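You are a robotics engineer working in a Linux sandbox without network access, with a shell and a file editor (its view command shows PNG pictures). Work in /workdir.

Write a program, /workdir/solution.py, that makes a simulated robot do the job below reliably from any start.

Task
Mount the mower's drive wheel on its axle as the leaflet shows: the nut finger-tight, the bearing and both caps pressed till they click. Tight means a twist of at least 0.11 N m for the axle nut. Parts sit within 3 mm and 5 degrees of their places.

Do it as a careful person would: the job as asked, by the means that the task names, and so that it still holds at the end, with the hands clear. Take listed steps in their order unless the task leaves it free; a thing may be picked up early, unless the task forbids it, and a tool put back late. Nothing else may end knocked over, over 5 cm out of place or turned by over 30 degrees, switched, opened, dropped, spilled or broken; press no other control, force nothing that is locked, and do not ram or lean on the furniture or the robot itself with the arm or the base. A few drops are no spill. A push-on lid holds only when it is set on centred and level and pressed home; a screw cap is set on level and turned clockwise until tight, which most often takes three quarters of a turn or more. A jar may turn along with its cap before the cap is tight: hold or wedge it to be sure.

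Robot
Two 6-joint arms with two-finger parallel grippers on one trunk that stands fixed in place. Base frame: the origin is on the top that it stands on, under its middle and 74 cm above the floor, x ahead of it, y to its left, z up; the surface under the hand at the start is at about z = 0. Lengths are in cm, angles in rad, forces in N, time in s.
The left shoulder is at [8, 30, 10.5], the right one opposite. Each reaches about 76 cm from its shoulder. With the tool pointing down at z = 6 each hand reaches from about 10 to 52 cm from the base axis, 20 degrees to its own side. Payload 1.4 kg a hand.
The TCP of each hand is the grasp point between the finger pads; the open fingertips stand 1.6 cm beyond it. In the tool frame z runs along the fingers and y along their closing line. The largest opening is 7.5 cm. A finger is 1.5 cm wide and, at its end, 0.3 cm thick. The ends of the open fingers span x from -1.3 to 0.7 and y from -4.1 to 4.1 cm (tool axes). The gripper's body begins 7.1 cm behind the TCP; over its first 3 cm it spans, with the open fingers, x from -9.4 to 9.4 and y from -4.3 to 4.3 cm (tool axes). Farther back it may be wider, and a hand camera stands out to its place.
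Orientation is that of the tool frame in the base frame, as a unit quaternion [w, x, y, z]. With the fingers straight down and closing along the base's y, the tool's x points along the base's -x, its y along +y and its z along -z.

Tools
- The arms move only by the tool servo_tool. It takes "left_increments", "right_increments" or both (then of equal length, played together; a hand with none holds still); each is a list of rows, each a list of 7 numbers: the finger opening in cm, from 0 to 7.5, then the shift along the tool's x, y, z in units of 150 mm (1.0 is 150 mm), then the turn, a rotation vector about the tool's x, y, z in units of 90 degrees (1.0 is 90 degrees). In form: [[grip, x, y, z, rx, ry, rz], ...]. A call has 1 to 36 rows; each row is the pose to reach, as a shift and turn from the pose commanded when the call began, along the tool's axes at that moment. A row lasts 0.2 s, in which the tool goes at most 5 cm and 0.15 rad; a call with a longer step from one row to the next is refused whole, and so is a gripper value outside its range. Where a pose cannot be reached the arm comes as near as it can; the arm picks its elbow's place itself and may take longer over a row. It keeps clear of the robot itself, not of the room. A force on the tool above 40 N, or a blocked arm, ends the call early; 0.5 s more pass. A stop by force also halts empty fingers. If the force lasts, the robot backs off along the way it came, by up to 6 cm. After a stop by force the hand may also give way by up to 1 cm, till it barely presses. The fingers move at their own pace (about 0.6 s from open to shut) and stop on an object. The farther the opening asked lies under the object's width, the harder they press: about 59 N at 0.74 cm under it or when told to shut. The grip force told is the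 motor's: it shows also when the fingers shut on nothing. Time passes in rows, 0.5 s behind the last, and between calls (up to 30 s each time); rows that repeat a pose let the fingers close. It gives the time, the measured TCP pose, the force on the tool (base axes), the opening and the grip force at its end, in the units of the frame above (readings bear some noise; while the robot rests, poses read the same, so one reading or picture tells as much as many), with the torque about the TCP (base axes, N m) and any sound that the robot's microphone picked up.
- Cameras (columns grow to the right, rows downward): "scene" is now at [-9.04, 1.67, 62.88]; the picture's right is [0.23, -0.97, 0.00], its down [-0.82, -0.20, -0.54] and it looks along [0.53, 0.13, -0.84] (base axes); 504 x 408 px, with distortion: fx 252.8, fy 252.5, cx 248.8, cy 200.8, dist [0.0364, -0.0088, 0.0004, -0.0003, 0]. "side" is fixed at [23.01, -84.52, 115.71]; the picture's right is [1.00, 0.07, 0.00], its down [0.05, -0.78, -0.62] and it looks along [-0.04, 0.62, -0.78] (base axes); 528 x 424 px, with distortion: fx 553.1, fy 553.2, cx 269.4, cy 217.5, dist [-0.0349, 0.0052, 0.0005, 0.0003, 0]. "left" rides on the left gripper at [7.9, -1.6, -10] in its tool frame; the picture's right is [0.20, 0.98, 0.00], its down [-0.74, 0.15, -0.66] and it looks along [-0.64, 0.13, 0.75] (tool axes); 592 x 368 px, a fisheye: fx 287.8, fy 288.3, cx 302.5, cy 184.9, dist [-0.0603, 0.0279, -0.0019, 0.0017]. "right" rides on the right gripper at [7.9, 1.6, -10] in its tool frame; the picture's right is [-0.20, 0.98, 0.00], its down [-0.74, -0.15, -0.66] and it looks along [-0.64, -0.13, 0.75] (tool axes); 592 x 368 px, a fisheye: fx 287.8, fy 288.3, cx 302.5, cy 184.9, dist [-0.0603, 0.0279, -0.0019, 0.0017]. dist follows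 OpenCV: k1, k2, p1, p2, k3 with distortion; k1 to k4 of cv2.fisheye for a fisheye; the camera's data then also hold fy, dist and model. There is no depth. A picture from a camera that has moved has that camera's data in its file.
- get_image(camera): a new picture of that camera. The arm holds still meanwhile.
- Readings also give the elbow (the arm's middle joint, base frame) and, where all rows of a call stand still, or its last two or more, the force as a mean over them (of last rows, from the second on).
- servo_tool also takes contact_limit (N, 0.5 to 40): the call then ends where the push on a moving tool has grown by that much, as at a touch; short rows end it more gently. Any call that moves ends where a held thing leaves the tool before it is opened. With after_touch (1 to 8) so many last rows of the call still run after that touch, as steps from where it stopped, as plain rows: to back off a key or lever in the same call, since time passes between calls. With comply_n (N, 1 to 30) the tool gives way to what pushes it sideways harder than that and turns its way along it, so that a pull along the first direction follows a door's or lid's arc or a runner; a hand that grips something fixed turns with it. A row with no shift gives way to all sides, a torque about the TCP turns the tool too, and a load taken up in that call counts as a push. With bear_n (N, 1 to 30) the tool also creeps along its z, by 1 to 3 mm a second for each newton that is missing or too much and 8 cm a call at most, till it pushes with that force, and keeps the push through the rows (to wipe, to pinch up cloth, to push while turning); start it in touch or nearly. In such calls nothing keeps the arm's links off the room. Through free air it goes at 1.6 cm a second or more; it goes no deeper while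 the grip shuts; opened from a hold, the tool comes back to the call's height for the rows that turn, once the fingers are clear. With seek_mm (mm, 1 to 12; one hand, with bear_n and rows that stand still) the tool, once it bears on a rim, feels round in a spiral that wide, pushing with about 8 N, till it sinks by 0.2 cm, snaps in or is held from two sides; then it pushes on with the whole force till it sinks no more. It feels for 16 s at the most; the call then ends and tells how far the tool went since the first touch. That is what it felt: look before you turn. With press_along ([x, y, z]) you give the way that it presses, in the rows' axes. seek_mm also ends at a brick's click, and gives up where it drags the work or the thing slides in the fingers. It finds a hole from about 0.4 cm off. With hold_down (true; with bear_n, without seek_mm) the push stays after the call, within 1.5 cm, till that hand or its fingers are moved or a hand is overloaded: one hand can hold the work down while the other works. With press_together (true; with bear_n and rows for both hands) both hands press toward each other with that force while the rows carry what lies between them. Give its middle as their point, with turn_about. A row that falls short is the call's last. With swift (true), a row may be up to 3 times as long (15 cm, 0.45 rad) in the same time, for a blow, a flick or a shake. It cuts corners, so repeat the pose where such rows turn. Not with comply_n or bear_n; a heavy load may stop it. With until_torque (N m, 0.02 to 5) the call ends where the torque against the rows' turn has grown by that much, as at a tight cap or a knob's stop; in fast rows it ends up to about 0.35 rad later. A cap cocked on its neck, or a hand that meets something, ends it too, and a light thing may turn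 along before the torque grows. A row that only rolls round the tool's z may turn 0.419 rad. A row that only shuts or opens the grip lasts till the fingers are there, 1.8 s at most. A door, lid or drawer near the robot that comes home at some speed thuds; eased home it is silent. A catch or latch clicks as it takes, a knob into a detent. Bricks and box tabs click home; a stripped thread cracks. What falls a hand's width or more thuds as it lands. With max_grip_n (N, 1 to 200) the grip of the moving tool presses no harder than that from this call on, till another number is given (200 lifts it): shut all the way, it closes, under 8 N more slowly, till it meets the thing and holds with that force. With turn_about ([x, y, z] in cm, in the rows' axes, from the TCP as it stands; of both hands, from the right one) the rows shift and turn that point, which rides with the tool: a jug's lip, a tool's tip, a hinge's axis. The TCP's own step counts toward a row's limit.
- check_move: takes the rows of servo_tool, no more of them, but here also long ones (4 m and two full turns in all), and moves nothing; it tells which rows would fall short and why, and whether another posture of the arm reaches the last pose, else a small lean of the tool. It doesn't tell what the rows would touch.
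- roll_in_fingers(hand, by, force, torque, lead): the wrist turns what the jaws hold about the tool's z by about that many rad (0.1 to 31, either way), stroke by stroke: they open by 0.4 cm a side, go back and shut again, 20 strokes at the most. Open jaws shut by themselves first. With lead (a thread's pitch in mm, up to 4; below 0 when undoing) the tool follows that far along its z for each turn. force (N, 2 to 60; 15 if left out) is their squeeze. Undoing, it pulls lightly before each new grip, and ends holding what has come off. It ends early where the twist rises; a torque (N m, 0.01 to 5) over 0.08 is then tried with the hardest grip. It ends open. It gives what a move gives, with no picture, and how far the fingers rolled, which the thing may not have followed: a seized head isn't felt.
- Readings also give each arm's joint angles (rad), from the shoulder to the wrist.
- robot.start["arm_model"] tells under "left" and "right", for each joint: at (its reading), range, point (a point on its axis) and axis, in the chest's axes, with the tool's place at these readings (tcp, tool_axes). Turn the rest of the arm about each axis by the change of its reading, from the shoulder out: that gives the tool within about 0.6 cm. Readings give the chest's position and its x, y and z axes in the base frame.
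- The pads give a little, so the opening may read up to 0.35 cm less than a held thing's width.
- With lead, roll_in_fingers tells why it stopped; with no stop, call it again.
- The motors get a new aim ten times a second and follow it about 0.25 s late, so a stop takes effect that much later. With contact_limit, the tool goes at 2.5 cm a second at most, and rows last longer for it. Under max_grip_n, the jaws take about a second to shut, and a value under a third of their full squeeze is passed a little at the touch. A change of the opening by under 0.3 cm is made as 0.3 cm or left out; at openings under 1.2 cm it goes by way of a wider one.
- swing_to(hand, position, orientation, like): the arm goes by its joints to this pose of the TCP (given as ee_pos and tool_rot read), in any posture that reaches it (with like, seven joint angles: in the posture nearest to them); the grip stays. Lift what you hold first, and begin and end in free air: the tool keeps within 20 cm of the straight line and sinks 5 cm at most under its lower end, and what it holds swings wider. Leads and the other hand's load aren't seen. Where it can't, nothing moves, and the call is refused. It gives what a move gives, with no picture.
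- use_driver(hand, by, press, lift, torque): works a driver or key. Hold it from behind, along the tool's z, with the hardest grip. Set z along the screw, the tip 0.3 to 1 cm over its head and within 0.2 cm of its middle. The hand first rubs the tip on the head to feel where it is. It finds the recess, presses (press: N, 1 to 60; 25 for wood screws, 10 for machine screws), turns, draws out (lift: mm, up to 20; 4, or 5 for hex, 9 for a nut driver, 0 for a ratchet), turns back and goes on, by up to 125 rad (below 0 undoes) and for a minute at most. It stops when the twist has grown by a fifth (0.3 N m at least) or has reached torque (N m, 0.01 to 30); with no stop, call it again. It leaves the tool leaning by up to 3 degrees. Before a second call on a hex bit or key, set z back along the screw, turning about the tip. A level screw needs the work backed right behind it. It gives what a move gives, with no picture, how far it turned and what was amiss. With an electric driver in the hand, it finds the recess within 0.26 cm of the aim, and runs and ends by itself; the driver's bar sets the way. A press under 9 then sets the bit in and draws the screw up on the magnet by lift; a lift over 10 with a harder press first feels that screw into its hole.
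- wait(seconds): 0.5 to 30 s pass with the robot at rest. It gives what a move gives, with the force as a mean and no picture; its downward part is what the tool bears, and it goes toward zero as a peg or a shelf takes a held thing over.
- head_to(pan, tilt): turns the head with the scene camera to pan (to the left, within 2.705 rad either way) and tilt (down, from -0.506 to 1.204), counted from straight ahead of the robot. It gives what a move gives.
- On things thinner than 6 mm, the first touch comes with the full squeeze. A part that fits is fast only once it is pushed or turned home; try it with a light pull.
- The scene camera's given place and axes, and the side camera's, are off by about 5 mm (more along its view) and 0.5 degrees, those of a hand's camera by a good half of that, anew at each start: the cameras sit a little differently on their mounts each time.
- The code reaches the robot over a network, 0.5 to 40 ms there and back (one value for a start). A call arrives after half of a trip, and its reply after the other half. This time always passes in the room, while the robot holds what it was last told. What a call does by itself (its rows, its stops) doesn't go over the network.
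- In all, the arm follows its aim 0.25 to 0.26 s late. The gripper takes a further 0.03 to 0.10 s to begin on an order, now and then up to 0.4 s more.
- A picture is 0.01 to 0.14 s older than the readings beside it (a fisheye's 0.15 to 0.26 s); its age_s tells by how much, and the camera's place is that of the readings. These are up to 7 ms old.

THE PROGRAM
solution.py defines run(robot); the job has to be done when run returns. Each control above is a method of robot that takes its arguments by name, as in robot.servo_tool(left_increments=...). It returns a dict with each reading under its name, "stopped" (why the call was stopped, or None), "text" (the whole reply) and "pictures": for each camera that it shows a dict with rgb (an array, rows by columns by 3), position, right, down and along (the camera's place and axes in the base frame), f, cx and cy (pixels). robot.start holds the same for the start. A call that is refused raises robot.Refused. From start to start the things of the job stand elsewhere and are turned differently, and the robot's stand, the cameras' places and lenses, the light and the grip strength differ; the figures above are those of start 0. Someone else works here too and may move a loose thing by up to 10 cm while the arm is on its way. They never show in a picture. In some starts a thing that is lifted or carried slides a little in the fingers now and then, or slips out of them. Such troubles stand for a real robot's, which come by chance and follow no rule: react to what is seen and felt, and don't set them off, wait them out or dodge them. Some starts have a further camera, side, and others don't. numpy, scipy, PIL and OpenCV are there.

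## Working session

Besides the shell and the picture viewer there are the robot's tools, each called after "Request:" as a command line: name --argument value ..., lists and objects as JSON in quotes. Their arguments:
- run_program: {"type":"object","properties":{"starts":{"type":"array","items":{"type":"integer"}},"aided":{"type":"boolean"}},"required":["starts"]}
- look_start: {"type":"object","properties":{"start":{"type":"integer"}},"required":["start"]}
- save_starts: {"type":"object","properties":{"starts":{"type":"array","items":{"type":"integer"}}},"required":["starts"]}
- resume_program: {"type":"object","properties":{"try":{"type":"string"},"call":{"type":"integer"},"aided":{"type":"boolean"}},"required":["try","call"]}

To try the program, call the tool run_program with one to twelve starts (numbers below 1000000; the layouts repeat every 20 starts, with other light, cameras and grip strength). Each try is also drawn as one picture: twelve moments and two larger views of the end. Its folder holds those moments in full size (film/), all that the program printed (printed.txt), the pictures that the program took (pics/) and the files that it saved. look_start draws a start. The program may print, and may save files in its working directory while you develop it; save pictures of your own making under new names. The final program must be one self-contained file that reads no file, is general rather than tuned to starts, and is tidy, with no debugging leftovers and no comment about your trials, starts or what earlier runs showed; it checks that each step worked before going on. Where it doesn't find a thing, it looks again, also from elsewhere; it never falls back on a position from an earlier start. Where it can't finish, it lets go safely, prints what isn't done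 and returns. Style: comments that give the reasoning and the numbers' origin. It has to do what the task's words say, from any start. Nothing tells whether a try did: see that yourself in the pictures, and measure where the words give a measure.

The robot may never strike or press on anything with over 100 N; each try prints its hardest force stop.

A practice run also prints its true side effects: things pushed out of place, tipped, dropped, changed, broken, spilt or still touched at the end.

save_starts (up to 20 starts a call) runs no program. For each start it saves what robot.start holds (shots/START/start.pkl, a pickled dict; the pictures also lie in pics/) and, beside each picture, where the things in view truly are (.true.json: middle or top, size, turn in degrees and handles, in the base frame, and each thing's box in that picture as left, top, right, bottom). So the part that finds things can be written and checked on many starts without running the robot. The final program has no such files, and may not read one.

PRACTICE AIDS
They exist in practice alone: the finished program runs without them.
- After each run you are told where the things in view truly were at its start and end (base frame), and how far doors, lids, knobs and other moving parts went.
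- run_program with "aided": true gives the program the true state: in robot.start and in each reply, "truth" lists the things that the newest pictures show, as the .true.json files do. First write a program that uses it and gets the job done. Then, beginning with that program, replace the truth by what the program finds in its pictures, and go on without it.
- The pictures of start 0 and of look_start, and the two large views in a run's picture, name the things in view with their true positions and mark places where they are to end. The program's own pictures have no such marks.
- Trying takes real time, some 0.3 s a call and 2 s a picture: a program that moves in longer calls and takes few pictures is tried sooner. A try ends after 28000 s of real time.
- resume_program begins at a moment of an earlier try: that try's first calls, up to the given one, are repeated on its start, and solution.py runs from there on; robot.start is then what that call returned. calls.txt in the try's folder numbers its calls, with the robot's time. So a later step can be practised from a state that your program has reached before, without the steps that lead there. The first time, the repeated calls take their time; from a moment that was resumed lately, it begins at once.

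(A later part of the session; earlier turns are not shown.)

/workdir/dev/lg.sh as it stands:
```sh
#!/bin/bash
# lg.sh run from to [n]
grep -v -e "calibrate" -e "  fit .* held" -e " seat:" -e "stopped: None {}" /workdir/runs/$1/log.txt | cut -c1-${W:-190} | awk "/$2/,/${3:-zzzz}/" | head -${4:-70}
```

Request:
run_program --starts '[0,1,3,7,8,13,2,4,5,6,10,18]' --aided true

```text
start 0: the program ran to its end; ended at 755 s after 383 calls; force stops 0; side effects: none; picture: runs/038_start0/film.png
truly, at the start (base frame, cm): dust shield middle [43.4, -21.3, 0.8], turned -85.0 degrees; pinion gear middle [36.3, 16.4, 0.7], turned 13.0 degrees; drive wheel middle [29.0, 44.9, 2.2], turned -28.0 degrees; pinion cap middle [28.9, -14.9, 0.5], turned 43.0 degrees; wheel bearing middle [42.4, 3.8, 0.6], turned 32.0 degrees; axle nut middle [30.4, -35.9, 0.6], turned 153.0 degrees; hub cap middle [11.6, -3.9, 1.5], turned 25.0 degrees; wheel leaflet middle [57.9, 20.5, 13.3], turned -84.0 degrees; carburetor middle [35.7, -49.5, 2.6], turned -102.0 degrees; hank of rope middle [64.0, -33.0, 4.4], turned -84.0 degrees; insulator block middle [25.7, -49.3, 0.7], turned -82.0 degrees; spacer plate middle [38.5, -60.0, 1.6], turned -90.0 degrees; carburetor gasket middle [32.0, -60.0, 1.5], turned -90.0 degrees; gasket stand middle [32.0, -60.0, 0.7], turned -90.0 degrees; port gasket middle [25.5, -60.0, 1.5], turned -90.0 degrees; paint can middle [61.0, 64.0, 7.9], turned -70.0 degrees
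truly, at the end (base frame, cm): dust shield middle [26.5, 16.1, 3.1], turned -90.0 degrees; pinion gear middle [33.2, 42.3, 3.5], turned 41.0 degrees; drive wheel middle [29.0, 44.9, 2.2], turned -28.0 degrees; pinion cap middle [28.9, -14.9, 0.5], turned 43.0 degrees; wheel bearing middle [42.4, 3.8, 0.6], turned 32.0 degrees; axle nut middle [30.4, -35.9, 0.6], turned 153.0 degrees; hub cap middle [11.6, -3.9, 1.5], turned 25.0 degrees; insulator block middle [25.7, -49.3, 0.7], turned -82.0 degrees; port gasket middle [25.5, -60.0, 1.5], turned -90.0 degrees; carburetor gasket middle [32.0, -60.0, 1.5], turned -90.0 degrees; gasket stand middle [32.0, -60.0, 0.7], turned -90.0 degrees; carburetor middle [35.7, -49.5, 2.6], turned -102.0 degrees; spacer plate middle [38.5, -60.0, 1.6], turned -90.0 degrees
Trouble: the dust shield is not where it was seen
Trouble: injected drop
Trouble: something keeps the left hand from [34.7 42.6  4.7]
Trouble: something keeps the left hand from [34.7 42.6  4.6]
Trouble: something keeps the left hand from [34.7 42.7  4.6]
Trouble: something keeps the left hand from [34.7 42.7  4.6]
Trouble: something keeps the left hand from [34.7 42.7  4.6]
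Trouble: something keeps the left hand from [34.7 42.7  4.6]
Trouble: something keeps the left hand from [34.8 42.8  4.6]
Trouble: something keeps the left hand from [34.7 42.7  4.7]
Stopped: no attempt with the pinion gear worked
Not mounted: pinion gear, pinion cap, drive wheel, wheel bearing, axle nut, hub cap

start 1: the program ran to its end; ended at 1068 s after 593 calls; force stops 0; side effects: none; picture: runs/038_start1/film.png
truly, at the start (base frame, cm): dust shield middle [32.7, -5.4, 0.8], turned -83.0 degrees; pinion gear middle [45.9, 24.8, 0.7], turned 4.0 degrees; drive wheel middle [24.8, 53.2, 2.2], turned 34.0 degrees; pinion cap middle [23.0, 26.1, 0.5], turned 138.0 degrees; wheel bearing middle [16.9, 17.9, 0.6], turned -138.0 degrees; axle nut middle [13.7, -11.0, 0.6], turned 89.0 degrees; hub cap middle [48.9, -6.4, 1.5], turned -66.0 degrees; carburetor middle [40.7, -39.5, 2.6], turned -102.0 degrees; insulator block middle [30.7, -39.3, 0.7], turned -82.0 degrees; carburetor gasket middle [37.0, -50.0, 1.5], turned -90.0 degrees; spacer plate middle [43.5, -50.0, 1.6], turned -90.0 degrees; wheel leaflet middle [63.1, 34.1, 13.3], turned -80.0 degrees; gasket stand middle [37.0, -50.0, 0.7], turned -90.0 degrees; port gasket middle [30.5, -50.0, 1.5], turned -90.0 degrees; hank of rope middle [69.0, -23.0, 4.4], turned -84.0 degrees
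truly, at the end (base frame, cm): dust shield middle [31.5, 26.1, 3.1], turned -90.0 degrees; pinion gear middle [36.5, 26.0, 3.3], turned 80.0 degrees; drive wheel middle [31.5, 26.0, 4.9], turned -25.0 degrees; pinion cap middle [36.5, 26.0, 4.5], turned -71.0 degrees; wheel bearing middle [31.5, 26.0, 6.7], turned 139.0 degrees; hub cap middle [31.5, 26.0, 7.6], turned 3.0 degrees; port gasket middle [30.5, -50.0, 1.5], turned -90.0 degrees; insulator block middle [30.7, -39.3, 0.7], turned -82.0 degrees; carburetor gasket middle [37.0, -50.0, 1.5], turned -90.0 degrees; gasket stand middle [37.0, -50.0, 0.7], turned -90.0 degrees; carburetor middle [40.7, -39.5, 2.6], turned -102.0 degrees; spacer plate middle [43.5, -50.0, 1.6], turned -90.0 degrees; air cleaner base middle [30.5, -87.0, 0.6], turned -86.0 degrees
Trouble: injected drop
Trouble: injected drop
The drive wheel is mounted.

start 3: the program ran to its end; ended at 1831 s after 998 calls; force stops 0; side effects: none; picture: runs/038_start3/film.png
truly, at the start (base frame, cm): dust shield middle [35.9, -6.4, 0.8], turned 139.0 degrees; pinion gear middle [20.0, -0.7, 0.7], turned 26.0 degrees; drive wheel middle [37.2, 36.6, 2.2], turned 100.0 degrees; pinion cap middle [25.2, 10.6, 0.5], turned 125.0 degrees; wheel bearing middle [27.0, -22.4, 0.6], turned -172.0 degrees; axle nut middle [26.3, -36.9, 0.6], turned 123.0 degrees; hub cap middle [37.4, -27.9, 1.5], turned 105.0 degrees; carburetor middle [40.7, -49.5, 2.6], turned -102.0 degrees; insulator block middle [30.7, -49.3, 0.7], turned -82.0 degrees; hank of rope middle [69.0, -33.0, 4.4], turned -84.0 degrees; wheel leaflet middle [64.4, 10.0, 13.3], turned -95.0 degrees; carburetor gasket middle [37.0, -60.0, 1.5], turned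 -90.0 degrees; spacer plate middle [43.5, -60.0, 1.6], turned -90.0 degrees; gasket stand middle [37.0, -60.0, 0.7], turned -90.0 degrees; port gasket middle [30.5, -60.0, 1.5], turned -90.0 degrees; paint can middle [66.0, 64.0, 7.9], turned -70.0 degrees
truly, at the end (base frame, cm): dust shield middle [31.5, 16.0, 3.1], turned -91.0 degrees; pinion gear middle [36.5, 16.0, 3.3], turned 13.0 degrees; drive wheel middle [31.5, 16.0, 4.9], turned 63.0 degrees; pinion cap middle [36.5, 16.0, 4.5], turned -135.0 degrees; wheel bearing middle [31.5, 16.0, 6.7], turned -30.0 degrees; axle nut middle [31.5, 16.0, 8.0], turned 49.0 degrees; hub cap middle [27.6, 14.1, 8.5], turned -101.0 degrees; insulator block middle [30.7, -49.3, 0.7], turned -82.0 degrees; port gasket middle [30.5, -60.0, 1.5], turned -90.0 degrees; carburetor gasket middle [37.0, -60.0, 1.5], turned -90.0 degrees; gasket stand middle [37.0, -60.0, 0.7], turned -90.0 degrees; carburetor middle [40.7, -49.5, 2.6], turned -102.0 degrees; spacer plate middle [43.5, -60.0, 1.6], turned -90.0 degrees
Trouble: the pinion cap is not where it was seen
Trouble: injected drop
Trouble: injected drop
Trouble: the drive wheel is not gripped: the opening is 4.69 cm
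Trouble: injected drop
Trouble: the hub cap is nowhere to be seen
Trouble: the hub cap is nowhere to be seen
Trouble: the hub cap is nowhere to be seen
Trouble: the hub cap is nowhere to be seen
Trouble: the hub cap is nowhere to be seen
Trouble: the hub cap is nowhere to be seen
Trouble: the hub cap is nowhere to be seen
Trouble: the hub cap is nowhere to be seen
Stopped: no attempt with the hub cap worked
Not mounted: hub cap

start 7: the program ran to its end; ended at 857 s after 426 calls; force stops 0; side effects: none; picture: runs/038_start7/film.png
truly, at the start (base frame, cm): dust shield middle [41.7, -9.4, 0.8], turned -178.0 degrees; pinion gear middle [27.8, -18.7, 0.7], turned 88.0 degrees; drive wheel middle [29.7, 48.0, 2.2], turned 3.0 degrees; pinion cap middle [37.9, 9.9, 0.5], turned 178.0 degrees; wheel bearing middle [20.7, 17.8, 0.6], turned -111.0 degrees; axle nut middle [25.7, -11.7, 0.6], turned 103.0 degrees; hub cap middle [28.2, 2.7, 1.5], turned 162.0 degrees; carburetor middle [40.7, -39.5, 2.6], turned -102.0 degrees; insulator block middle [30.7, -39.3, 0.7], turned -82.0 degrees; carburetor gasket middle [37.0, -50.0, 1.5], turned -90.0 degrees; spacer plate middle [43.5, -50.0, 1.6], turned -90.0 degrees; gasket stand middle [37.0, -50.0, 0.7], turned -90.0 degrees; port gasket middle [30.5, -50.0, 1.5], turned -90.0 degrees; wheel leaflet middle [62.8, 16.0, 13.3], turned -85.0 degrees; hank of rope middle [69.0, -23.0, 4.4], turned -84.0 degrees
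truly, at the end (base frame, cm): dust shield middle [31.5, 26.0, 3.1], turned -90.0 degrees; pinion gear middle [36.5, 26.0, 3.3], turned -165.0 degrees; drive wheel middle [32.2, 37.3, 3.8], turned -19.0 degrees; pinion cap middle [36.5, 26.0, 4.5], turned 140.0 degrees; wheel bearing middle [12.2, 57.0, 0.6], turned 49.0 degrees; axle nut middle [25.7, -11.7, 0.6], turned 103.0 degrees; hub cap middle [28.2, 2.7, 1.5], turned 162.0 degrees; port gasket middle [30.5, -50.0, 1.5], turned -90.0 degrees; insulator block middle [30.7, -39.3, 0.7], turned -82.0 degrees; carburetor gasket middle [37.0, -50.0, 1.5], turned -90.0 degrees; gasket stand middle [37.0, -50.0, 0.7], turned -90.0 degrees; carburetor middle [40.7, -39.5, 2.6], turned -102.0 degrees; spacer plate middle [43.5, -50.0, 1.6], turned -90.0 degrees
Trouble: injected drop
Trouble: injected drop
Trouble: the fallen drive wheel lies out of reach
Trouble: the fallen drive wheel lies out of reach
Trouble: the fallen drive wheel lies out of reach
Trouble: the fallen drive wheel lies out of reach
Trouble: the fallen drive wheel lies out of reach
Trouble: the fallen drive wheel lies out of reach
Trouble: the fallen drive wheel lies out of reach
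Trouble: the fallen drive wheel lies out of reach
Stopped: no attempt with the drive wheel worked
Not mounted: drive wheel, wheel bearing, axle nut, hub cap

start 8: the program ran to its end; ended at 1366 s after 706 calls; force stops 0; side effects: none; picture: runs/038_start8/film.png
truly, at the start (base frame, cm): dust shield middle [33.5, -13.2, 0.8], turned 166.0 degrees; pinion gear middle [54.6, -5.5, 0.7], turned 16.0 degrees; drive wheel middle [34.6, 37.3, 2.2], turned 56.0 degrees; pinion cap middle [25.1, -33.0, 0.5], turned 144.0 degrees; wheel bearing middle [33.7, -1.4, 0.6], turned 179.0 degrees; axle nut middle [45.6, 2.5, 0.6], turned -28.0 degrees; hub cap middle [47.2, -37.8, 1.5], turned -122.0 degrees; carburetor middle [40.7, -49.5, 2.6], turned -102.0 degrees; wheel leaflet middle [63.5, 21.0, 13.3], turned -93.0 degrees; insulator block middle [30.7, -49.3, 0.7], turned -82.0 degrees; hank of rope middle [69.0, -33.0, 4.4], turned -84.0 degrees; carburetor gasket middle [37.0, -60.0, 1.5], turned -90.0 degrees; spacer plate middle [43.5, -60.0, 1.6], turned -90.0 degrees; gasket stand middle [37.0, -60.0, 0.7], turned -90.0 degrees; port gasket middle [30.5, -60.0, 1.5], turned -90.0 degrees; paint can middle [66.0, 64.0, 7.9], turned -70.0 degrees
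truly, at the end (base frame, cm): dust shield middle [31.5, 16.0, 3.1], turned -90.0 degrees; drive wheel middle [31.5, 16.0, 4.9], turned 5.0 degrees; pinion cap middle [36.5, 16.0, 4.5], turned -94.0 degrees; wheel bearing middle [31.5, 16.0, 6.7], turned -141.0 degrees; hub cap middle [31.5, 16.0, 7.6], turned -110.0 degrees; insulator block middle [30.7, -49.3, 0.7], turned -82.0 degrees; port gasket middle [30.5, -60.0, 1.5], turned -90.0 degrees; carburetor gasket middle [37.0, -60.0, 1.5], turned -90.0 degrees; gasket stand middle [37.0, -60.0, 0.7], turned -90.0 degrees; carburetor middle [40.7, -49.5, 2.6], turned -102.0 degrees; spacer plate middle [43.5, -60.0, 1.6], turned -90.0 degrees
Trouble: the left arm was stopped: stopped in row 5 (left hand): the held thing left the tool; the commanded pose is now the measured one
Trouble: the pinion cap is not where it was seen
Trouble: injected drop
Trouble: injected drop
Trouble: the axle nut is not gripped: the opening is 1.85 cm
Trouble: injected drop
The drive wheel is mounted.

start 13: the program ran to its end; ended at 1060 s after 546 calls; force stops 0; side effects: none; picture: runs/038_start13/film.png
truly, at the start (base frame, cm): dust shield middle [43.7, -13.4, 0.8], turned -14.0 degrees; pinion gear middle [18.5, -31.8, 0.7], turned 161.0 degrees; drive wheel middle [38.7, 39.6, 2.2], turned -54.0 degrees; pinion cap middle [29.0, -13.8, 0.5], turned -7.0 degrees; wheel bearing middle [34.4, -28.3, 0.6], turned 41.0 degrees; axle nut middle [26.8, -21.7, 0.6], turned 68.0 degrees; hub cap middle [41.6, -27.7, 1.5], turned 107.0 degrees; carburetor middle [40.7, -49.5, 2.6], turned -102.0 degrees; insulator block middle [30.7, -49.3, 0.7], turned -82.0 degrees; wheel leaflet middle [64.8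, 16.5, 13.3], turned -89.0 degrees; hank of rope middle [69.0, -33.0, 4.4], turned -84.0 degrees; carburetor gasket middle [37.0, -60.0, 1.5], turned -90.0 degrees; spacer plate middle [43.5, -60.0, 1.6], turned -90.0 degrees; gasket stand middle [37.0, -60.0, 0.7], turned -90.0 degrees; port gasket middle [30.5, -60.0, 1.5], turned -90.0 degrees; paint can middle [66.0, 64.0, 7.9], turned -70.0 degrees
truly, at the end (base frame, cm): dust shield middle [31.5, 16.1, 3.1], turned -92.0 degrees; pinion gear middle [36.5, 16.0, 3.3], turned 29.0 degrees; drive wheel middle [31.5, 16.0, 4.9], turned -112.0 degrees; pinion cap middle [36.5, 16.0, 4.5], turned 43.0 degrees; wheel bearing middle [31.5, 16.0, 6.7], turned 149.0 degrees; axle nut middle [27.9, 12.0, 6.4], turned 80.0 degrees; hub cap middle [41.6, -27.7, 1.5], turned 107.0 degrees; insulator block middle [30.7, -49.3, 0.7], turned -82.0 degrees; port gasket middle [30.5, -60.0, 1.5], turned -90.0 degrees; carburetor gasket middle [37.0, -60.0, 1.5], turned -90.0 degrees; gasket stand middle [37.0, -60.0, 0.7], turned -90.0 degrees; carburetor middle [40.7, -49.5, 2.6], turned -102.0 degrees; spacer plate middle [43.5, -60.0, 1.6], turned -90.0 degrees
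Trouble: injected drop
Trouble: injected drop
Trouble: something keeps the right hand from [30.5 10.2  7.3]
Trouble: something keeps the right hand from [30.  10.9  7.3]
Trouble: something keeps the right hand from [30.1 10.5  7.2]
Trouble: something keeps the right hand from [29.7 11.   7.3]
Trouble: something keeps the right hand from [29.7 10.8  7.3]
Trouble: something keeps the right hand from [29.6 10.9  7.4]
Trouble: something keeps the right hand from [29.4 10.8  7.3]
Trouble: something keeps the right hand from [29.2 11.   7.2]
Stopped: no attempt with the axle nut worked
Not mounted: axle nut, hub cap

start 2: the program ran to its end; ended at 1550 s after 842 calls; force stops 0; side effects: none; picture: runs/038_start2/film.png
truly, at the start (base frame, cm): dust shield middle [43.3, 15.3, 0.8], turned -74.0 degrees; pinion gear middle [17.3, 28.4, 0.7], turned 13.0 degrees; drive wheel middle [19.1, 62.4, 2.2], turned -138.0 degrees; pinion cap middle [25.6, 13.2, 0.5], turned -117.0 degrees; wheel bearing middle [22.3, 22.8, 0.6], turned -28.0 degrees; axle nut middle [23.7, -9.4, 0.6], turned 6.0 degrees; hub cap middle [18.4, 2.8, 1.5], turned -144.0 degrees; carburetor middle [40.7, -29.5, 2.6], turned -102.0 degrees; insulator block middle [30.7, -29.3, 0.7], turned -82.0 degrees; carburetor gasket middle [37.0, -40.0, 1.5], turned -90.0 degrees; spacer plate middle [43.5, -40.0, 1.6], turned -90.0 degrees; gasket stand middle [37.0, -40.0, 0.7], turned -90.0 degrees; port gasket middle [30.5, -40.0, 1.5], turned -90.0 degrees; wheel leaflet middle [64.5, 33.9, 13.3], turned -89.0 degrees; hank of rope middle [69.0, -13.0, 4.4], turned -84.0 degrees; carburetor leaflet middle [65.9, -63.0, 13.3], turned -90.0 degrees
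truly, at the end (base frame, cm): dust shield middle [31.5, 36.0, 3.1], turned -90.0 degrees; pinion gear middle [36.5, 36.0, 3.3], turned -30.0 degrees; drive wheel middle [31.5, 36.0, 4.9], turned 173.0 degrees; pinion cap middle [36.5, 36.0, 4.5], turned -67.0 degrees; wheel bearing middle [31.5, 36.0, 6.7], turned -19.0 degrees; axle nut middle [31.5, 36.0, 8.0], turned -92.0 degrees; hub cap middle [32.0, 40.9, 7.8], turned 65.0 degrees; port gasket middle [30.5, -40.0, 1.5], turned -90.0 degrees; carburetor gasket middle [37.0, -40.0, 1.5], turned -90.0 degrees; gasket stand middle [37.0, -40.0, 0.7], turned -90.0 degrees; insulator block middle [30.7, -29.3, 0.7], turned -82.0 degrees; air cleaner base middle [30.5, -77.0, 0.6], turned -86.0 degrees; spacer plate middle [43.5, -40.0, 1.6], turned -90.0 degrees; carburetor middle [40.7, -29.5, 2.6], turned -102.0 degrees; foam pad middle [39.5, -77.0, 0.5], turned -85.0 degrees
Trouble: injected drop
Trouble: injected drop
Trouble: the hub cap is nowhere to be seen
Trouble: the hub cap is nowhere to be seen
Trouble: the hub cap is nowhere to be seen
Trouble: the hub cap is nowhere to be seen
Trouble: the hub cap is nowhere to be seen
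Trouble: the hub cap is nowhere to be seen
Trouble: the hub cap is nowhere to be seen
Trouble: the hub cap is nowhere to be seen
Stopped: no attempt with the hub cap worked
Not mounted: hub cap

start 4: the program ran to its end; ended at 607 s after 294 calls; force stops 0; side effects: none; picture: runs/038_start4/film.png
truly, at the start (base frame, cm): dust shield middle [43.7, -1.6, 0.8], turned 40.0 degrees; pinion gear middle [19.5, 14.0, 0.7], turned 169.0 degrees; drive wheel middle [31.8, 61.1, 2.2], turned -48.0 degrees; pinion cap middle [20.7, -13.1, 0.5], turned 139.0 degrees; wheel bearing middle [25.9, -2.0, 0.6], turned 148.0 degrees; axle nut middle [30.5, -17.5, 0.6], turned -115.0 degrees; hub cap middle [36.2, -24.4, 1.5], turned -92.0 degrees; carburetor middle [40.7, -39.5, 2.6], turned -102.0 degrees; insulator block middle [30.7, -39.3, 0.7], turned -82.0 degrees; carburetor gasket middle [37.0, -50.0, 1.5], turned -90.0 degrees; spacer plate middle [43.5, -50.0, 1.6], turned -90.0 degrees; gasket stand middle [37.0, -50.0, 0.7], turned -90.0 degrees; port gasket middle [30.5, -50.0, 1.5], turned -90.0 degrees; wheel leaflet middle [65.8, 26.6, 13.3], turned -89.0 degrees; hank of rope middle [69.0, -23.0, 4.4], turned -84.0 degrees
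truly, at the end (base frame, cm): dust shield middle [31.5, 26.0, 3.1], turned -90.0 degrees; pinion gear middle [36.5, 26.0, 3.3], turned -141.0 degrees; drive wheel middle [32.5, 31.5, 6.0], turned -105.0 degrees; pinion cap middle [36.5, 26.0, 4.5], turned -148.0 degrees; wheel bearing middle [25.9, -2.0, 0.6], turned 148.0 degrees; axle nut middle [30.5, -17.5, 0.6], turned -115.0 degrees; hub cap middle [36.2, -24.4, 1.5], turned -92.0 degrees; port gasket middle [30.5, -50.0, 1.5], turned -90.0 degrees; insulator block middle [30.7, -39.3, 0.7], turned -82.0 degrees; carburetor gasket middle [37.0, -50.0, 1.5], turned -90.0 degrees; gasket stand middle [37.0, -50.0, 0.7], turned -90.0 degrees; carburetor middle [40.7, -39.5, 2.6], turned -102.0 degrees; spacer plate middle [43.5, -50.0, 1.6], turned -90.0 degrees; air cleaner base middle [30.5, -87.0, 0.6], turned -86.0 degrees
Trouble: the pinion gear is not where it was seen
Trouble: the drive wheel is not gripped: the opening is 4.7 cm
Trouble: injected drop
Trouble: the fallen drive wheel lies out of reach
Trouble: the fallen drive wheel lies out of reach
Trouble: the fallen drive wheel lies out of reach
Trouble: the fallen drive wheel lies out of reach
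Trouble: the fallen drive wheel lies out of reach
Trouble: the fallen drive wheel lies out of reach
Trouble: the fallen drive wheel lies out of reach
Stopped: no attempt with the drive wheel worked
Not mounted: drive wheel, wheel bearing, axle nut, hub cap

start 5: the program ran to its end; ended at 2746 s after 1517 calls; force stops 0; side effects: none; picture: runs/038_start5/film.png
truly, at the start (base frame, cm): dust shield middle [31.3, -6.4, 0.8], turned -162.0 degrees; pinion gear middle [41.5, -23.3, 0.7], turned 51.0 degrees; drive wheel middle [27.1, 45.3, 2.2], turned 66.0 degrees; pinion cap middle [45.3, -2.5, 0.5], turned 154.0 degrees; wheel bearing middle [19.6, -22.3, 0.6], turned 59.0 degrees; axle nut middle [12.5, 12.1, 0.6], turned -138.0 degrees; hub cap middle [12.4, -5.3, 1.5], turned 59.0 degrees; carburetor middle [35.7, -49.5, 2.6], turned -102.0 degrees; wheel leaflet middle [60.2, 13.8, 13.3], turned -89.0 degrees; hank of rope middle [64.0, -33.0, 4.4], turned -84.0 degrees; insulator block middle [25.7, -49.3, 0.7], turned -82.0 degrees; spacer plate middle [38.5, -60.0, 1.6], turned -90.0 degrees; carburetor gasket middle [32.0, -60.0, 1.5], turned -90.0 degrees; gasket stand middle [32.0, -60.0, 0.7], turned -90.0 degrees; port gasket middle [25.5, -60.0, 1.5], turned -90.0 degrees; paint can middle [61.0, 64.0, 7.9], turned -70.0 degrees
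truly, at the end (base frame, cm): dust shield middle [26.5, 16.0, 3.1], turned -91.0 degrees; pinion gear middle [31.5, 16.0, 3.3], turned 168.0 degrees; drive wheel middle [27.1, 45.3, 2.2], turned 66.0 degrees; pinion cap middle [15.2, 57.5, 0.9], turned 162.0 degrees; wheel bearing middle [19.6, -22.3, 0.6], turned 59.0 degrees; axle nut middle [12.5, 3.6, 0.6], turned -81.0 degrees; hub cap middle [12.4, -5.3, 1.5], turned 59.0 degrees; insulator block middle [25.7, -49.3, 0.7], turned -82.0 degrees; port gasket middle [25.5, -60.0, 1.5], turned -90.0 degrees; carburetor gasket middle [32.0, -60.0, 1.5], turned -90.0 degrees; gasket stand middle [32.0, -60.0, 0.7], turned -90.0 degrees; carburetor middle [35.7, -49.5, 2.6], turned -102.0 degrees; spacer plate middle [38.5, -60.0, 1.6], turned -90.0 degrees
Trouble: injected drop
Trouble: the turn of the dust shield is not to be made out
Trouble: the turn of the dust shield is not to be made out
Trouble: the turn of the dust shield is not to be made out
Trouble: the left arm was stopped: stopped in row 7 (left hand): the held thing left the tool; the commanded pose is now the measured one
Trouble: the turn of the dust shield is not to be made out
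Trouble: injected drop
Trouble: the pinion cap does not stand upright yet
Trouble: the pinion cap does not stand upright yet
Trouble: the left arm was stopped: stopped in row 4 (left hand): the held thing left the tool; the commanded pose is now the measured one
Trouble: the pinion cap does not stand upright yet
Trouble: the pinion cap does not stand upright yet
Trouble: the pinion cap does not stand upright yet
Trouble: the pinion cap does not stand upright yet
Trouble: the pinion cap does not stand upright yet
Stopped: no attempt with the pinion cap worked
Not mounted: pinion cap, drive wheel, wheel bearing, axle nut, hub cap

start 6: the program ran to its end; ended at 1155 s after 598 calls; force stops 0; side effects: none; picture: runs/038_start6/film.png
truly, at the start (base frame, cm): dust shield middle [41.5, -11.1, 0.8], turned -157.0 degrees; pinion gear middle [47.4, 11.3, 0.7], turned -16.0 degrees; drive wheel middle [30.3, 38.0, 2.2], turned -166.0 degrees; pinion cap middle [49.5, 18.4, 0.5], turned -132.0 degrees; wheel bearing middle [28.2, -31.2, 0.6], turned -169.0 degrees; axle nut middle [20.1, -1.3, 0.6], turned -131.0 degrees; hub cap middle [48.8, -28.6, 1.5], turned -95.0 degrees; carburetor middle [40.7, -49.5, 2.6], turned -102.0 degrees; insulator block middle [30.7, -49.3, 0.7], turned -82.0 degrees; hank of rope middle [69.0, -33.0, 4.4], turned -84.0 degrees; wheel leaflet middle [66.3, 10.2, 13.3], turned -91.0 degrees; carburetor gasket middle [37.0, -60.0, 1.5], turned -90.0 degrees; spacer plate middle [43.5, -60.0, 1.6], turned -90.0 degrees; gasket stand middle [37.0, -60.0, 0.7], turned -90.0 degrees; port gasket middle [30.5, -60.0, 1.5], turned -90.0 degrees; paint can middle [66.0, 64.0, 7.9], turned -70.0 degrees
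truly, at the end (base frame, cm): dust shield middle [31.5, 16.1, 3.1], turned -92.0 degrees; pinion gear middle [36.5, 16.0, 3.3], turned 156.0 degrees; drive wheel middle [31.5, 16.0, 4.9], turned 154.0 degrees; pinion cap middle [36.5, 16.0, 4.5], turned -142.0 degrees; wheel bearing middle [31.5, 16.0, 6.7], turned -23.0 degrees; axle nut middle [31.5, 16.0, 8.0], turned 108.0 degrees; hub cap middle [31.5, 16.0, 7.6], turned 44.0 degrees; insulator block middle [30.7, -49.3, 0.7], turned -82.0 degrees; port gasket middle [30.5, -60.0, 1.5], turned -90.0 degrees; carburetor gasket middle [37.0, -60.0, 1.5], turned -90.0 degrees; gasket stand middle [37.0, -60.0, 0.7], turned -90.0 degrees; carburetor middle [40.7, -49.5, 2.6], turned -102.0 degrees; spacer plate middle [43.5, -60.0, 1.6], turned -90.0 degrees
Trouble: the right arm was stopped: stopped in row 9 (right hand): the held thing left the tool; the commanded pose is now the measured one
Trouble: injected drop
Trouble: the right arm was stopped: stopped in row 6 (right hand): the held thing left the tool; the commanded pose is now the measured one
Trouble: injected drop
The drive wheel is mounted.

start 10: the program ran to its end; ended at 713 s after 359 calls; force stops 0; side effects: none; picture: runs/038_start10/film.png
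truly, at the start (base frame, cm): dust shield middle [37.5, -6.7, 0.8], turned 58.0 degrees; pinion gear middle [18.6, -24.1, 0.7], turned 74.0 degrees; drive wheel middle [26.9, 46.3, 2.2], turned -77.0 degrees; pinion cap middle [11.4, 4.5, 0.5], turned 59.0 degrees; wheel bearing middle [18.1, 7.2, 0.6], turned -29.0 degrees; axle nut middle [8.0, -12.7, 0.6], turned -72.0 degrees; hub cap middle [33.3, -21.7, 1.5], turned 78.0 degrees; carburetor middle [35.7, -49.5, 2.6], turned -102.0 degrees; wheel leaflet middle [59.8, 15.5, 13.3], turned -87.0 degrees; hank of rope middle [64.0, -33.0, 4.4], turned -84.0 degrees; insulator block middle [25.7, -49.3, 0.7], turned -82.0 degrees; spacer plate middle [38.5, -60.0, 1.6], turned -90.0 degrees; carburetor gasket middle [32.0, -60.0, 1.5], turned -90.0 degrees; gasket stand middle [32.0, -60.0, 0.7], turned -90.0 degrees; port gasket middle [25.5, -60.0, 1.5], turned -90.0 degrees; paint can middle [61.0, 64.0, 7.9], turned -70.0 degrees
truly, at the end (base frame, cm): dust shield middle [26.5, 16.0, 3.1], turned -90.0 degrees; pinion gear middle [31.5, 16.0, 3.3], turned 76.0 degrees; drive wheel middle [29.0, 27.3, 3.8], turned -105.0 degrees; pinion cap middle [31.5, 16.0, 4.5], turned 109.0 degrees; wheel bearing middle [15.0, -5.5, 0.6], turned -129.0 degrees; axle nut middle [8.0, -12.7, 0.6], turned -72.0 degrees; hub cap middle [33.3, -21.7, 1.5], turned 78.0 degrees; insulator block middle [25.7, -49.3, 0.7], turned -82.0 degrees; port gasket middle [25.5, -60.0, 1.5], turned -90.0 degrees; carburetor gasket middle [32.0, -60.0, 1.5], turned -90.0 degrees; gasket stand middle [32.0, -60.0, 0.7], turned -90.0 degrees; carburetor middle [35.7, -49.5, 2.6], turned -102.0 degrees; spacer plate middle [38.5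, -60.0, 1.6], turned -90.0 degrees
Trouble: injected drop
Trouble: the fallen drive wheel lies out of reach
Trouble: the fallen drive wheel lies out of reach
Trouble: the fallen drive wheel lies out of reach
Trouble: the fallen drive wheel lies out of reach
Trouble: the fallen drive wheel lies out of reach
Trouble: the fallen drive wheel lies out of reach
Trouble: the fallen drive wheel lies out of reach
Trouble: the fallen drive wheel lies out of reach
Stopped: no attempt with the drive wheel worked
Not mounted: drive wheel, wheel bearing, axle nut, hub cap

start 18: the program ran to its end; ended at 1197 s after 626 calls; force stops 0; side effects: none; picture: runs/038_start18/film.png
truly, at the start (base frame, cm): dust shield middle [45.5, -13.4, 0.8], turned -61.0 degrees; pinion gear middle [16.9, -28.4, 0.7], turned -61.0 degrees; drive wheel middle [28.0, 39.9, 2.2], turned -106.0 degrees; pinion cap middle [22.4, 4.9, 0.5], turned -146.0 degrees; wheel bearing middle [27.9, -11.8, 0.6], turned -86.0 degrees; axle nut middle [28.6, 1.3, 0.6], turned 90.0 degrees; hub cap middle [50.5, -34.0, 1.5], turned -178.0 degrees; wheel leaflet middle [57.7, 25.8, 13.3], turned -106.0 degrees; carburetor middle [40.7, -49.5, 2.6], turned -102.0 degrees; insulator block middle [30.7, -49.3, 0.7], turned -82.0 degrees; hank of rope middle [69.0, -33.0, 4.4], turned -84.0 degrees; carburetor gasket middle [37.0, -60.0, 1.5], turned -90.0 degrees; spacer plate middle [43.5, -60.0, 1.6], turned -90.0 degrees; gasket stand middle [37.0, -60.0, 0.7], turned -90.0 degrees; port gasket middle [30.5, -60.0, 1.5], turned -90.0 degrees; paint can middle [66.0, 64.0, 7.9], turned -70.0 degrees
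truly, at the end (base frame, cm): dust shield middle [31.5, 16.0, 3.1], turned -91.0 degrees; pinion gear middle [36.5, 16.0, 3.3], turned -23.0 degrees; drive wheel middle [31.5, 16.0, 4.9], turned -157.0 degrees; pinion cap middle [36.5, 16.0, 4.5], turned 51.0 degrees; wheel bearing middle [31.5, 16.0, 6.7], turned -2.0 degrees; hub cap middle [31.5, 16.0, 7.6], turned -67.0 degrees; insulator block middle [30.7, -49.3, 0.7], turned -82.0 degrees; port gasket middle [30.5, -60.0, 1.5], turned -90.0 degrees; carburetor gasket middle [37.0, -60.0, 1.5], turned -90.0 degrees; gasket stand middle [37.0, -60.0, 0.7], turned -90.0 degrees; carburetor middle [40.7, -49.5, 2.6], turned -102.0 degrees; spacer plate middle [43.5, -60.0, 1.6], turned -90.0 degrees
Trouble: injected drop
Trouble: injected drop
The drive wheel is mounted.
```

```bash
cd /workdir; W=185 dev/lg.sh 038_start0 "INJECT" "zzz" 34; echo; W=185 dev/lg.sh 038_start13 "INJECT DROP axle" "zzz" 30
```

```text
[192 344s] INJECT DROP pinion gear [33.5 41.9 17.7]
[193 345s]    call servo_tool {} stopped: None {'heard': 'thud'}
[193 345s] TROUBLE pinion gear injected drop
[196 348s]   travel left 55 [[33.5, 41.9, 19.0], [28.1, 16.2, 24.0], [28.1, 16.2, 13.5]]
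[198 352s]   seat moved [-0.03 -0.03 -0.02  0.15  0.03 -0.06] 130
[198 352s]   fit 52 pic 60 seated pinion gear: share 0.42 seen 1.00 [33.6  16.57  2.6   0.11  0.04 11.11]
[198 352s]   seated [ 0.51  0.43  0.05 -0.04  0.02 11.11]
[198 352s]   travel left 110 [[28.1, 16.2, 13.5], [33.8, 42.1, 24.0], [33.8, 42.1, 15.0]]
[200 357s] WHERE pinion gear [33.8 42.1 15.8]
[200 357s] TRUTH pinion gear [33.2, 42.3, 3.5] 41.0 0 [2.8, 4.2]
[200 357s]   candidate [30.1 44.6  5.8] 18.2 [0.6]
[200 357s]   candidate [34.6 42.5  2.9] 34.7 [0.85]
[200 357s]   candidate [25.9 48.6  4.2] 4.4 [0.6]
[200 357s]   candidate [33.5 40.6  4.3] 11.9 [0.75]
[200 357s]   fit 53 pic 61 lying pinion gear 35: share 0.85 seen 1.00 [34.61 42.54  2.86 -1.44  1.67 96.46]
[200 357s]   fit 54 pic 61 fallen pinion gear: share 0.86 seen 1.00 [34.6  42.55  0.02 -0.02  0.03 88.87]
[201 357s] choose fallen pinion gear 923 left False lean 2
[201 357s]   travel left 1879 [[33.8, 42.1, 15.0], [34.6, 42.6, 15.5], [34.6, 42.6, 7.6]]
[204 368s]   settled 1 [-0.   -0.08  0.27  0.15  0.32 -0.1 ] lag [-0.  17.2 13.2 -9.1 -2.9  4.6]
[205 368s]   fit 55 pic 62 fallen pinion gear: share 0.83 seen 1.00 [34.7  42.6  -0.05  0.04  0.03 88.72]
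[211 374s]   settled 4 [-0.09  0.03  0.81 -0.48  0.58 -0.01] lag [   4.9   94.1   72.1 -104.4    7.3   14.8]
[211 374s] TRUTH pinion gear [33.2, 42.3, 3.5] 41.0 0 [2.8, 4.2]
[211 374s] TROUBLE pinion gear something keeps the left hand from [34.7 42.6  4.7]
[214 380s]   travel left 560 [[34.6, 42.6, 19.0], [28.1, 16.2, 19.0], [28.1, 16.2, 13.5]]
[216 384s]   seat moved [ 0.   -0.05 -0.05  0.11 -0.   -0.1 ] 127
[216 384s]   fit 57 pic 63 seated pinion gear: share 0.35 seen 1.00 [32.97 15.64  2.5   0.15  0.01 15.19]
[216 384s]   seated [-0.15 -0.48 -0.03  0.04  0.03 15.22]
[216 384s]   travel left 180 [[28.1, 16.2, 15.5], [34.6, 42.5, 24.0], [34.6, 42.5, 18.0]]
[219 391s]   travel left 383 [[34.6, 42.5, 19.0], [34.6, 42.5, 24.0], [34.6, 42.5, 18.0]]
[222 398s]   travel left 164 [[34.6, 42.5, 18.0], [34.6, 42.5, 19.0], [34.6, 42.5, 15.0]]
[224 402s] WHERE pinion gear [34.6 42.5  2.9]
[224 402s] TRUTH pinion gear [33.2, 42.3, 3.5] 41.0 0 [2.8, 4.2]
[224 402s]   candidate [34.7 42.4  2.8] 42.9 [0.94 0.99 0.95]
[224 402s]   candidate [30.7 44.4  5.7] 15.6 [0.74 0.49 0.56]

[326 521s] INJECT DROP axle nut [31.9 14.9 15.1]
[327 522s] TROUBLE axle nut injected drop
[330 525s]   travel left 11 [[32.0, 15.0, 15.7], [32.7, 16.3, 13.5], [32.7, 16.3, 13.5]]
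[332 530s]   seat moved [ 0.04 -0.08 -0.1   0.07 -0.12 -0.  ] 116
[332 530s]   fit 97 pic 78 seated axle nut: share 0.38 seen 1.00 [32.29 16.09  7.32  0.09 -0.15 27.84]
[332 530s]   seated [-0.47 -0.09  0.05  0.05 -0.02 28.27]
[332 530s]   travel left 9 [[32.1, 15.2, 12.0]]
[334 534s]   travel left 21 [[32.1, 15.2, 12.0], [32.1, 15.2, 15.5], [32.1, 15.2, 12.0]]
[337 541s]   travel left 10 [[32.1, 15.2, 12.0]]
[339 545s] WHERE axle nut [32.1 15.2 13.1]
[339 545s] TRUTH axle nut [29.1, 11.1, 6.4] 99.0 99 [5.3, 7.5]
[339 545s]   candidate [30.2 11.9  6.8] 14.4 [0.52 0.71 0.82]
[339 545s]   candidate [35.8 10.7  5.5] -2.5 [0.42 0.38 0.33]
[339 545s]   candidate [31.8 15.7  7.3] 1.7 [0.42 0.4  0.54]
[339 545s]   candidate [27.  19.7  5.6] -2.4 [0.38 0.48 0.46]
[339 545s]   fit 98 pic 79 lying axle nut 6: share 0.53 seen 1.00 [ 30.17  11.93   6.78  68.78  82.91 -58.17]
[339 545s]   fit 99 pic 80 lying axle nut 12: share 0.71 seen 1.00 [ 30.29  11.99   6.62  65.34  81.44 -57.52]
[339 545s]   fit 100 pic 81 lying axle nut 25: share 0.82 seen 1.00 [ 30.27  11.95   6.52  70.61  80.99 -60.71]
[339 545s]   fit 101 pic 79 fallen axle nut: share 0.47 seen 1.00 [ 30.35  11.09  -0.08  -0.06  -0.05 -81.15]
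[339 545s]   fit 102 pic 80 fallen axle nut: share 0.65 seen 1.00 [ 30.42  11.01  -0.03  -0.09  -0.12 -83.09]
[339 545s]   fit 103 pic 81 fallen axle nut: share 0.84 seen 1.00 [ 30.42  11.04  -0.12   0.01   0.01 -83.59]
[340 545s]    check right hand would fall short: row 6, 7 (row 6: the arm would meet the other arm; short by 5.5 cm and 0.157 rad; no clear posture reaches the last pose 
[340 545s] choose fallen axle nut 226 right False lean 32
[340 545s]   travel left 57 [[29.5, 16.7, 15.5], [11.2, 49.3, 15.0], [11.2, 49.3, 15.0]]
[341 563s]   travel right 93 [[11.2, -49.3, 15.0], [20.0, -7.0, 15.5], [30.5, 10.2, 10.9]]
[345 574s]   settled 1 [-0.04  0.02  0.1  -0.16  0.06 -0.2 ] lag [  1.8   7.2   9.4 -10.7   3.4   4.7]
[346 574s]   fit 104 pic 82 fallen axle nut: share 0.53 seen 1.00 [ 30.24  11.32  -0.05   0.1    0.08 -80.74]
[352 581s]   settled 4 [ 0.53 -0.11  0.57  0.08  0.99 -0.01] lag [  6.   70.5  37.8 -40.   39.9 -19.2]
[352 581s] TRUTH axle nut [28.9, 11.2, 6.3] 90.0 101 [5.2, 7.4]
[352 581s] TROUBLE axle nut something keeps the right hand from [30.5 10.2  7.3]
```

```bash
cd /workdir && for r in 2 3; do grep -A22 "INJECT DROP hub" runs/038_start$r/log.txt | grep -E "INJECT|WHERE|TRUTH|cand|seated" | cut -c1-150; done; for r in 4 7 10; do grep -A32 "INJECT DROP drive" runs/038_start$r/log.txt | grep -E "INJECT|WHERE|TRUTH|cand|fallen|lying|check" | cut -c1-170; done
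```

```text
[462 893s] INJECT DROP hub cap [32.3 37.  14.7]
[468 900s]   fit 117 pic 92 seated hub cap: share 0.19 seen 1.00 [32.38 36.9   6.    0.02  0.26  0.68]
[468 900s]   seated [ 0.   -0.06 -0.03  0.03 -0.    0.  ]
[475 914s] WHERE hub cap [32.5 37.1 12.1]
[475 914s] TRUTH hub cap [32.0, 40.9, 7.8] 65.0 152 [5.1, 10.6]
[475 914s]   candidate [34.  42.8  8.2] 0.7 [0.37 0.41 0.41]
[475 914s]   candidate [31.3 32.4  5.5] -4.6 [0.31 0.31 0.28]
[475 914s]   candidate [28.5 35.2  8. ] -5.5 [0.29 0.37 0.26]
[475 914s]   candidate [35.3 44.3  2.5] -4.0 [0.34 0.2  0.29]
[618 1156s] INJECT DROP hub cap [27.8 14.3 14.4]
[624 1163s]   fit 148 pic 117 seated hub cap: share 0.00 seen 1.00 [31.16 15.72  5.99  0.04  0.19  0.04]
[624 1163s]   seated [-0.46 -0.46 -0.   -0.   -0.   -0.  ]
[631 1177s] WHERE hub cap [27.8 14.4 11.9]
[631 1177s] TRUTH hub cap [27.6, 14.1, 8.5] -101.0 2 [6.9, 10.1]
[631 1177s]   candidate [28.  14.6  5.8] 2.9 [0.5  0.31 0.44]
[631 1177s]   candidate [37.7  8.6  4.3] -9.2 [0.17 0.05 0.13]
[631 1177s]   candidate [23.2  6.5  2.5] -4.0 [0.29 0.24 0.26]
[631 1177s]   candidate [28.6  4.1  4.4] -5.3 [0.39 0.1  0.28]
[205 348s] INJECT DROP drive wheel [35.4 30.8 17.2]
[218 370s] WHERE drive wheel [35.6 30.8 12. ]
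[218 370s] TRUTH drive wheel [32.5, 31.5, 6.0] -105.0 24 [-0.7, 12.8]
[218 370s]   candidate [33.4 31.6  3.3] 44.5 [0.56 0.84 0.54]
[218 370s]   fit 68 pic 63 lying drive wheel 33: share 0.56 seen 0.98 [ 33.37  31.57   3.27 -16.68  18.78  87.33]
[218 370s]   fit 69 pic 64 lying drive wheel 68: share 0.84 seen 0.86 [ 33.48  31.01   3.92 -17.49  18.89  89.03]
[218 370s]   fit 70 pic 65 lying drive wheel 32: share 0.54 seen 0.95 [ 33.69  31.45   3.31 -16.98  16.96  86.87]
[218 370s]   fit 71 pic 63 fallen drive wheel: share 0.96 seen 0.98 [33.44 32.68 -0.05 -0.43  0.43 88.54]
[218 370s]   fit 72 pic 64 fallen drive wheel: share 0.83 seen 0.85 [33.53 32.56 -0.01 -0.03  0.02 88.13]
[218 370s]   fit 73 pic 65 fallen drive wheel: share 0.93 seen 0.94 [33.5  32.73 -0.01 -0.23  0.25 88.23]
[218 370s] TRUTH drive wheel [32.5, 31.5, 6.0] -105.0 24 [-0.7, 12.8]
[218 370s] TROUBLE drive wheel the fallen drive wheel lies out of reach
[230 406s] WHERE drive wheel [33.5 31.   3.9]
[325 564s] INJECT DROP drive wheel [32.2 39.  16. ]
[338 587s] WHERE drive wheel [32.5 39.  11.4]
[338 587s] TRUTH drive wheel [32.2, 37.3, 3.8] -19.0 10 [-0.4, 8.0]
[338 587s]   candidate [32.  37.2  1.5] 95.8 [0.94 0.9  0.94]
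[338 587s]   fit 104 pic 83 lying drive wheel 97: share 0.94 seen 0.95 [ 32.    37.23   1.55  -4.09  11.14 134.11]
[338 587s]   fit 105 pic 84 lying drive wheel 94: share 0.90 seen 0.97 [ 32.13  37.09   1.55  -4.17  11.08 134.11]
[338 587s]   fit 106 pic 85 lying drive wheel 97: share 0.94 seen 0.93 [ 32.08  37.26   1.55  -4.23  11.12 134.19]
[338 587s]   fit 107 pic 83 fallen drive wheel: share 0.93 seen 0.95 [32.02 37.88 -0.    0.05  0.   87.7 ]
[338 587s]   fit 108 pic 84 fallen drive wheel: share 0.91 seen 0.98 [32.15 37.74  0.   -0.01  0.01 87.62]
[338 587s]   fit 109 pic 85 fallen drive wheel: share 0.94 seen 0.94 [32.1  37.86  0.02 -0.04  0.03 87.49]
[338 587s] TRUTH drive wheel [32.2, 37.3, 3.8] -19.0 10 [-0.4, 8.0]
[338 587s] TROUBLE drive wheel the fallen drive wheel lies out of reach
[350 623s] WHERE drive wheel [32.1 37.3  1.6]
[258 411s] INJECT DROP drive wheel [29.2 30.2 14.5]
[271 434s] WHERE drive wheel [29.4 30.2  9.7]
[271 434s] TRUTH drive wheel [29.0, 27.3, 3.8] -105.0 9 [-0.1, 7.7]
[271 434s]   candidate [28.8 26.5  1.5] 92.5 [0.94 0.9  0.96]
[271 434s]   fit 77 pic 67 lying drive wheel 93: share 0.94 seen 0.90 [ 28.76  26.46   1.53  -2.64  11.59 134.12]
[271 434s]   fit 78 pic 68 lying drive wheel 88: share 0.90 seen 0.96 [ 28.83  26.41   1.51  -2.39  11.12 134.88]
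[271 434s]   fit 79 pic 69 lying drive wheel 96: share 0.96 seen 0.92 [ 28.84  26.5    1.51  -2.61  11.48 134.08]
[271 434s]   fit 80 pic 67 fallen drive wheel: share 0.95 seen 0.90 [28.87 27.09  0.02 -0.06  0.09 79.93]
[271 434s]   fit 81 pic 68 fallen drive wheel: share 0.91 seen 0.96 [28.95 27.03 -0.02  0.19 -0.18 79.49]
[271 434s]   fit 82 pic 69 fallen drive wheel: share 0.96 seen 0.92 [28.95 27.1   0.01 -0.04  0.05 79.56]
[271 434s] TRUTH drive wheel [29.0, 27.3, 3.8] -105.0 9 [-0.1, 7.7]
[271 434s] TROUBLE drive wheel the fallen drive wheel lies out of reach
[283 471s] WHERE drive wheel [28.8 26.5  1.5]
```

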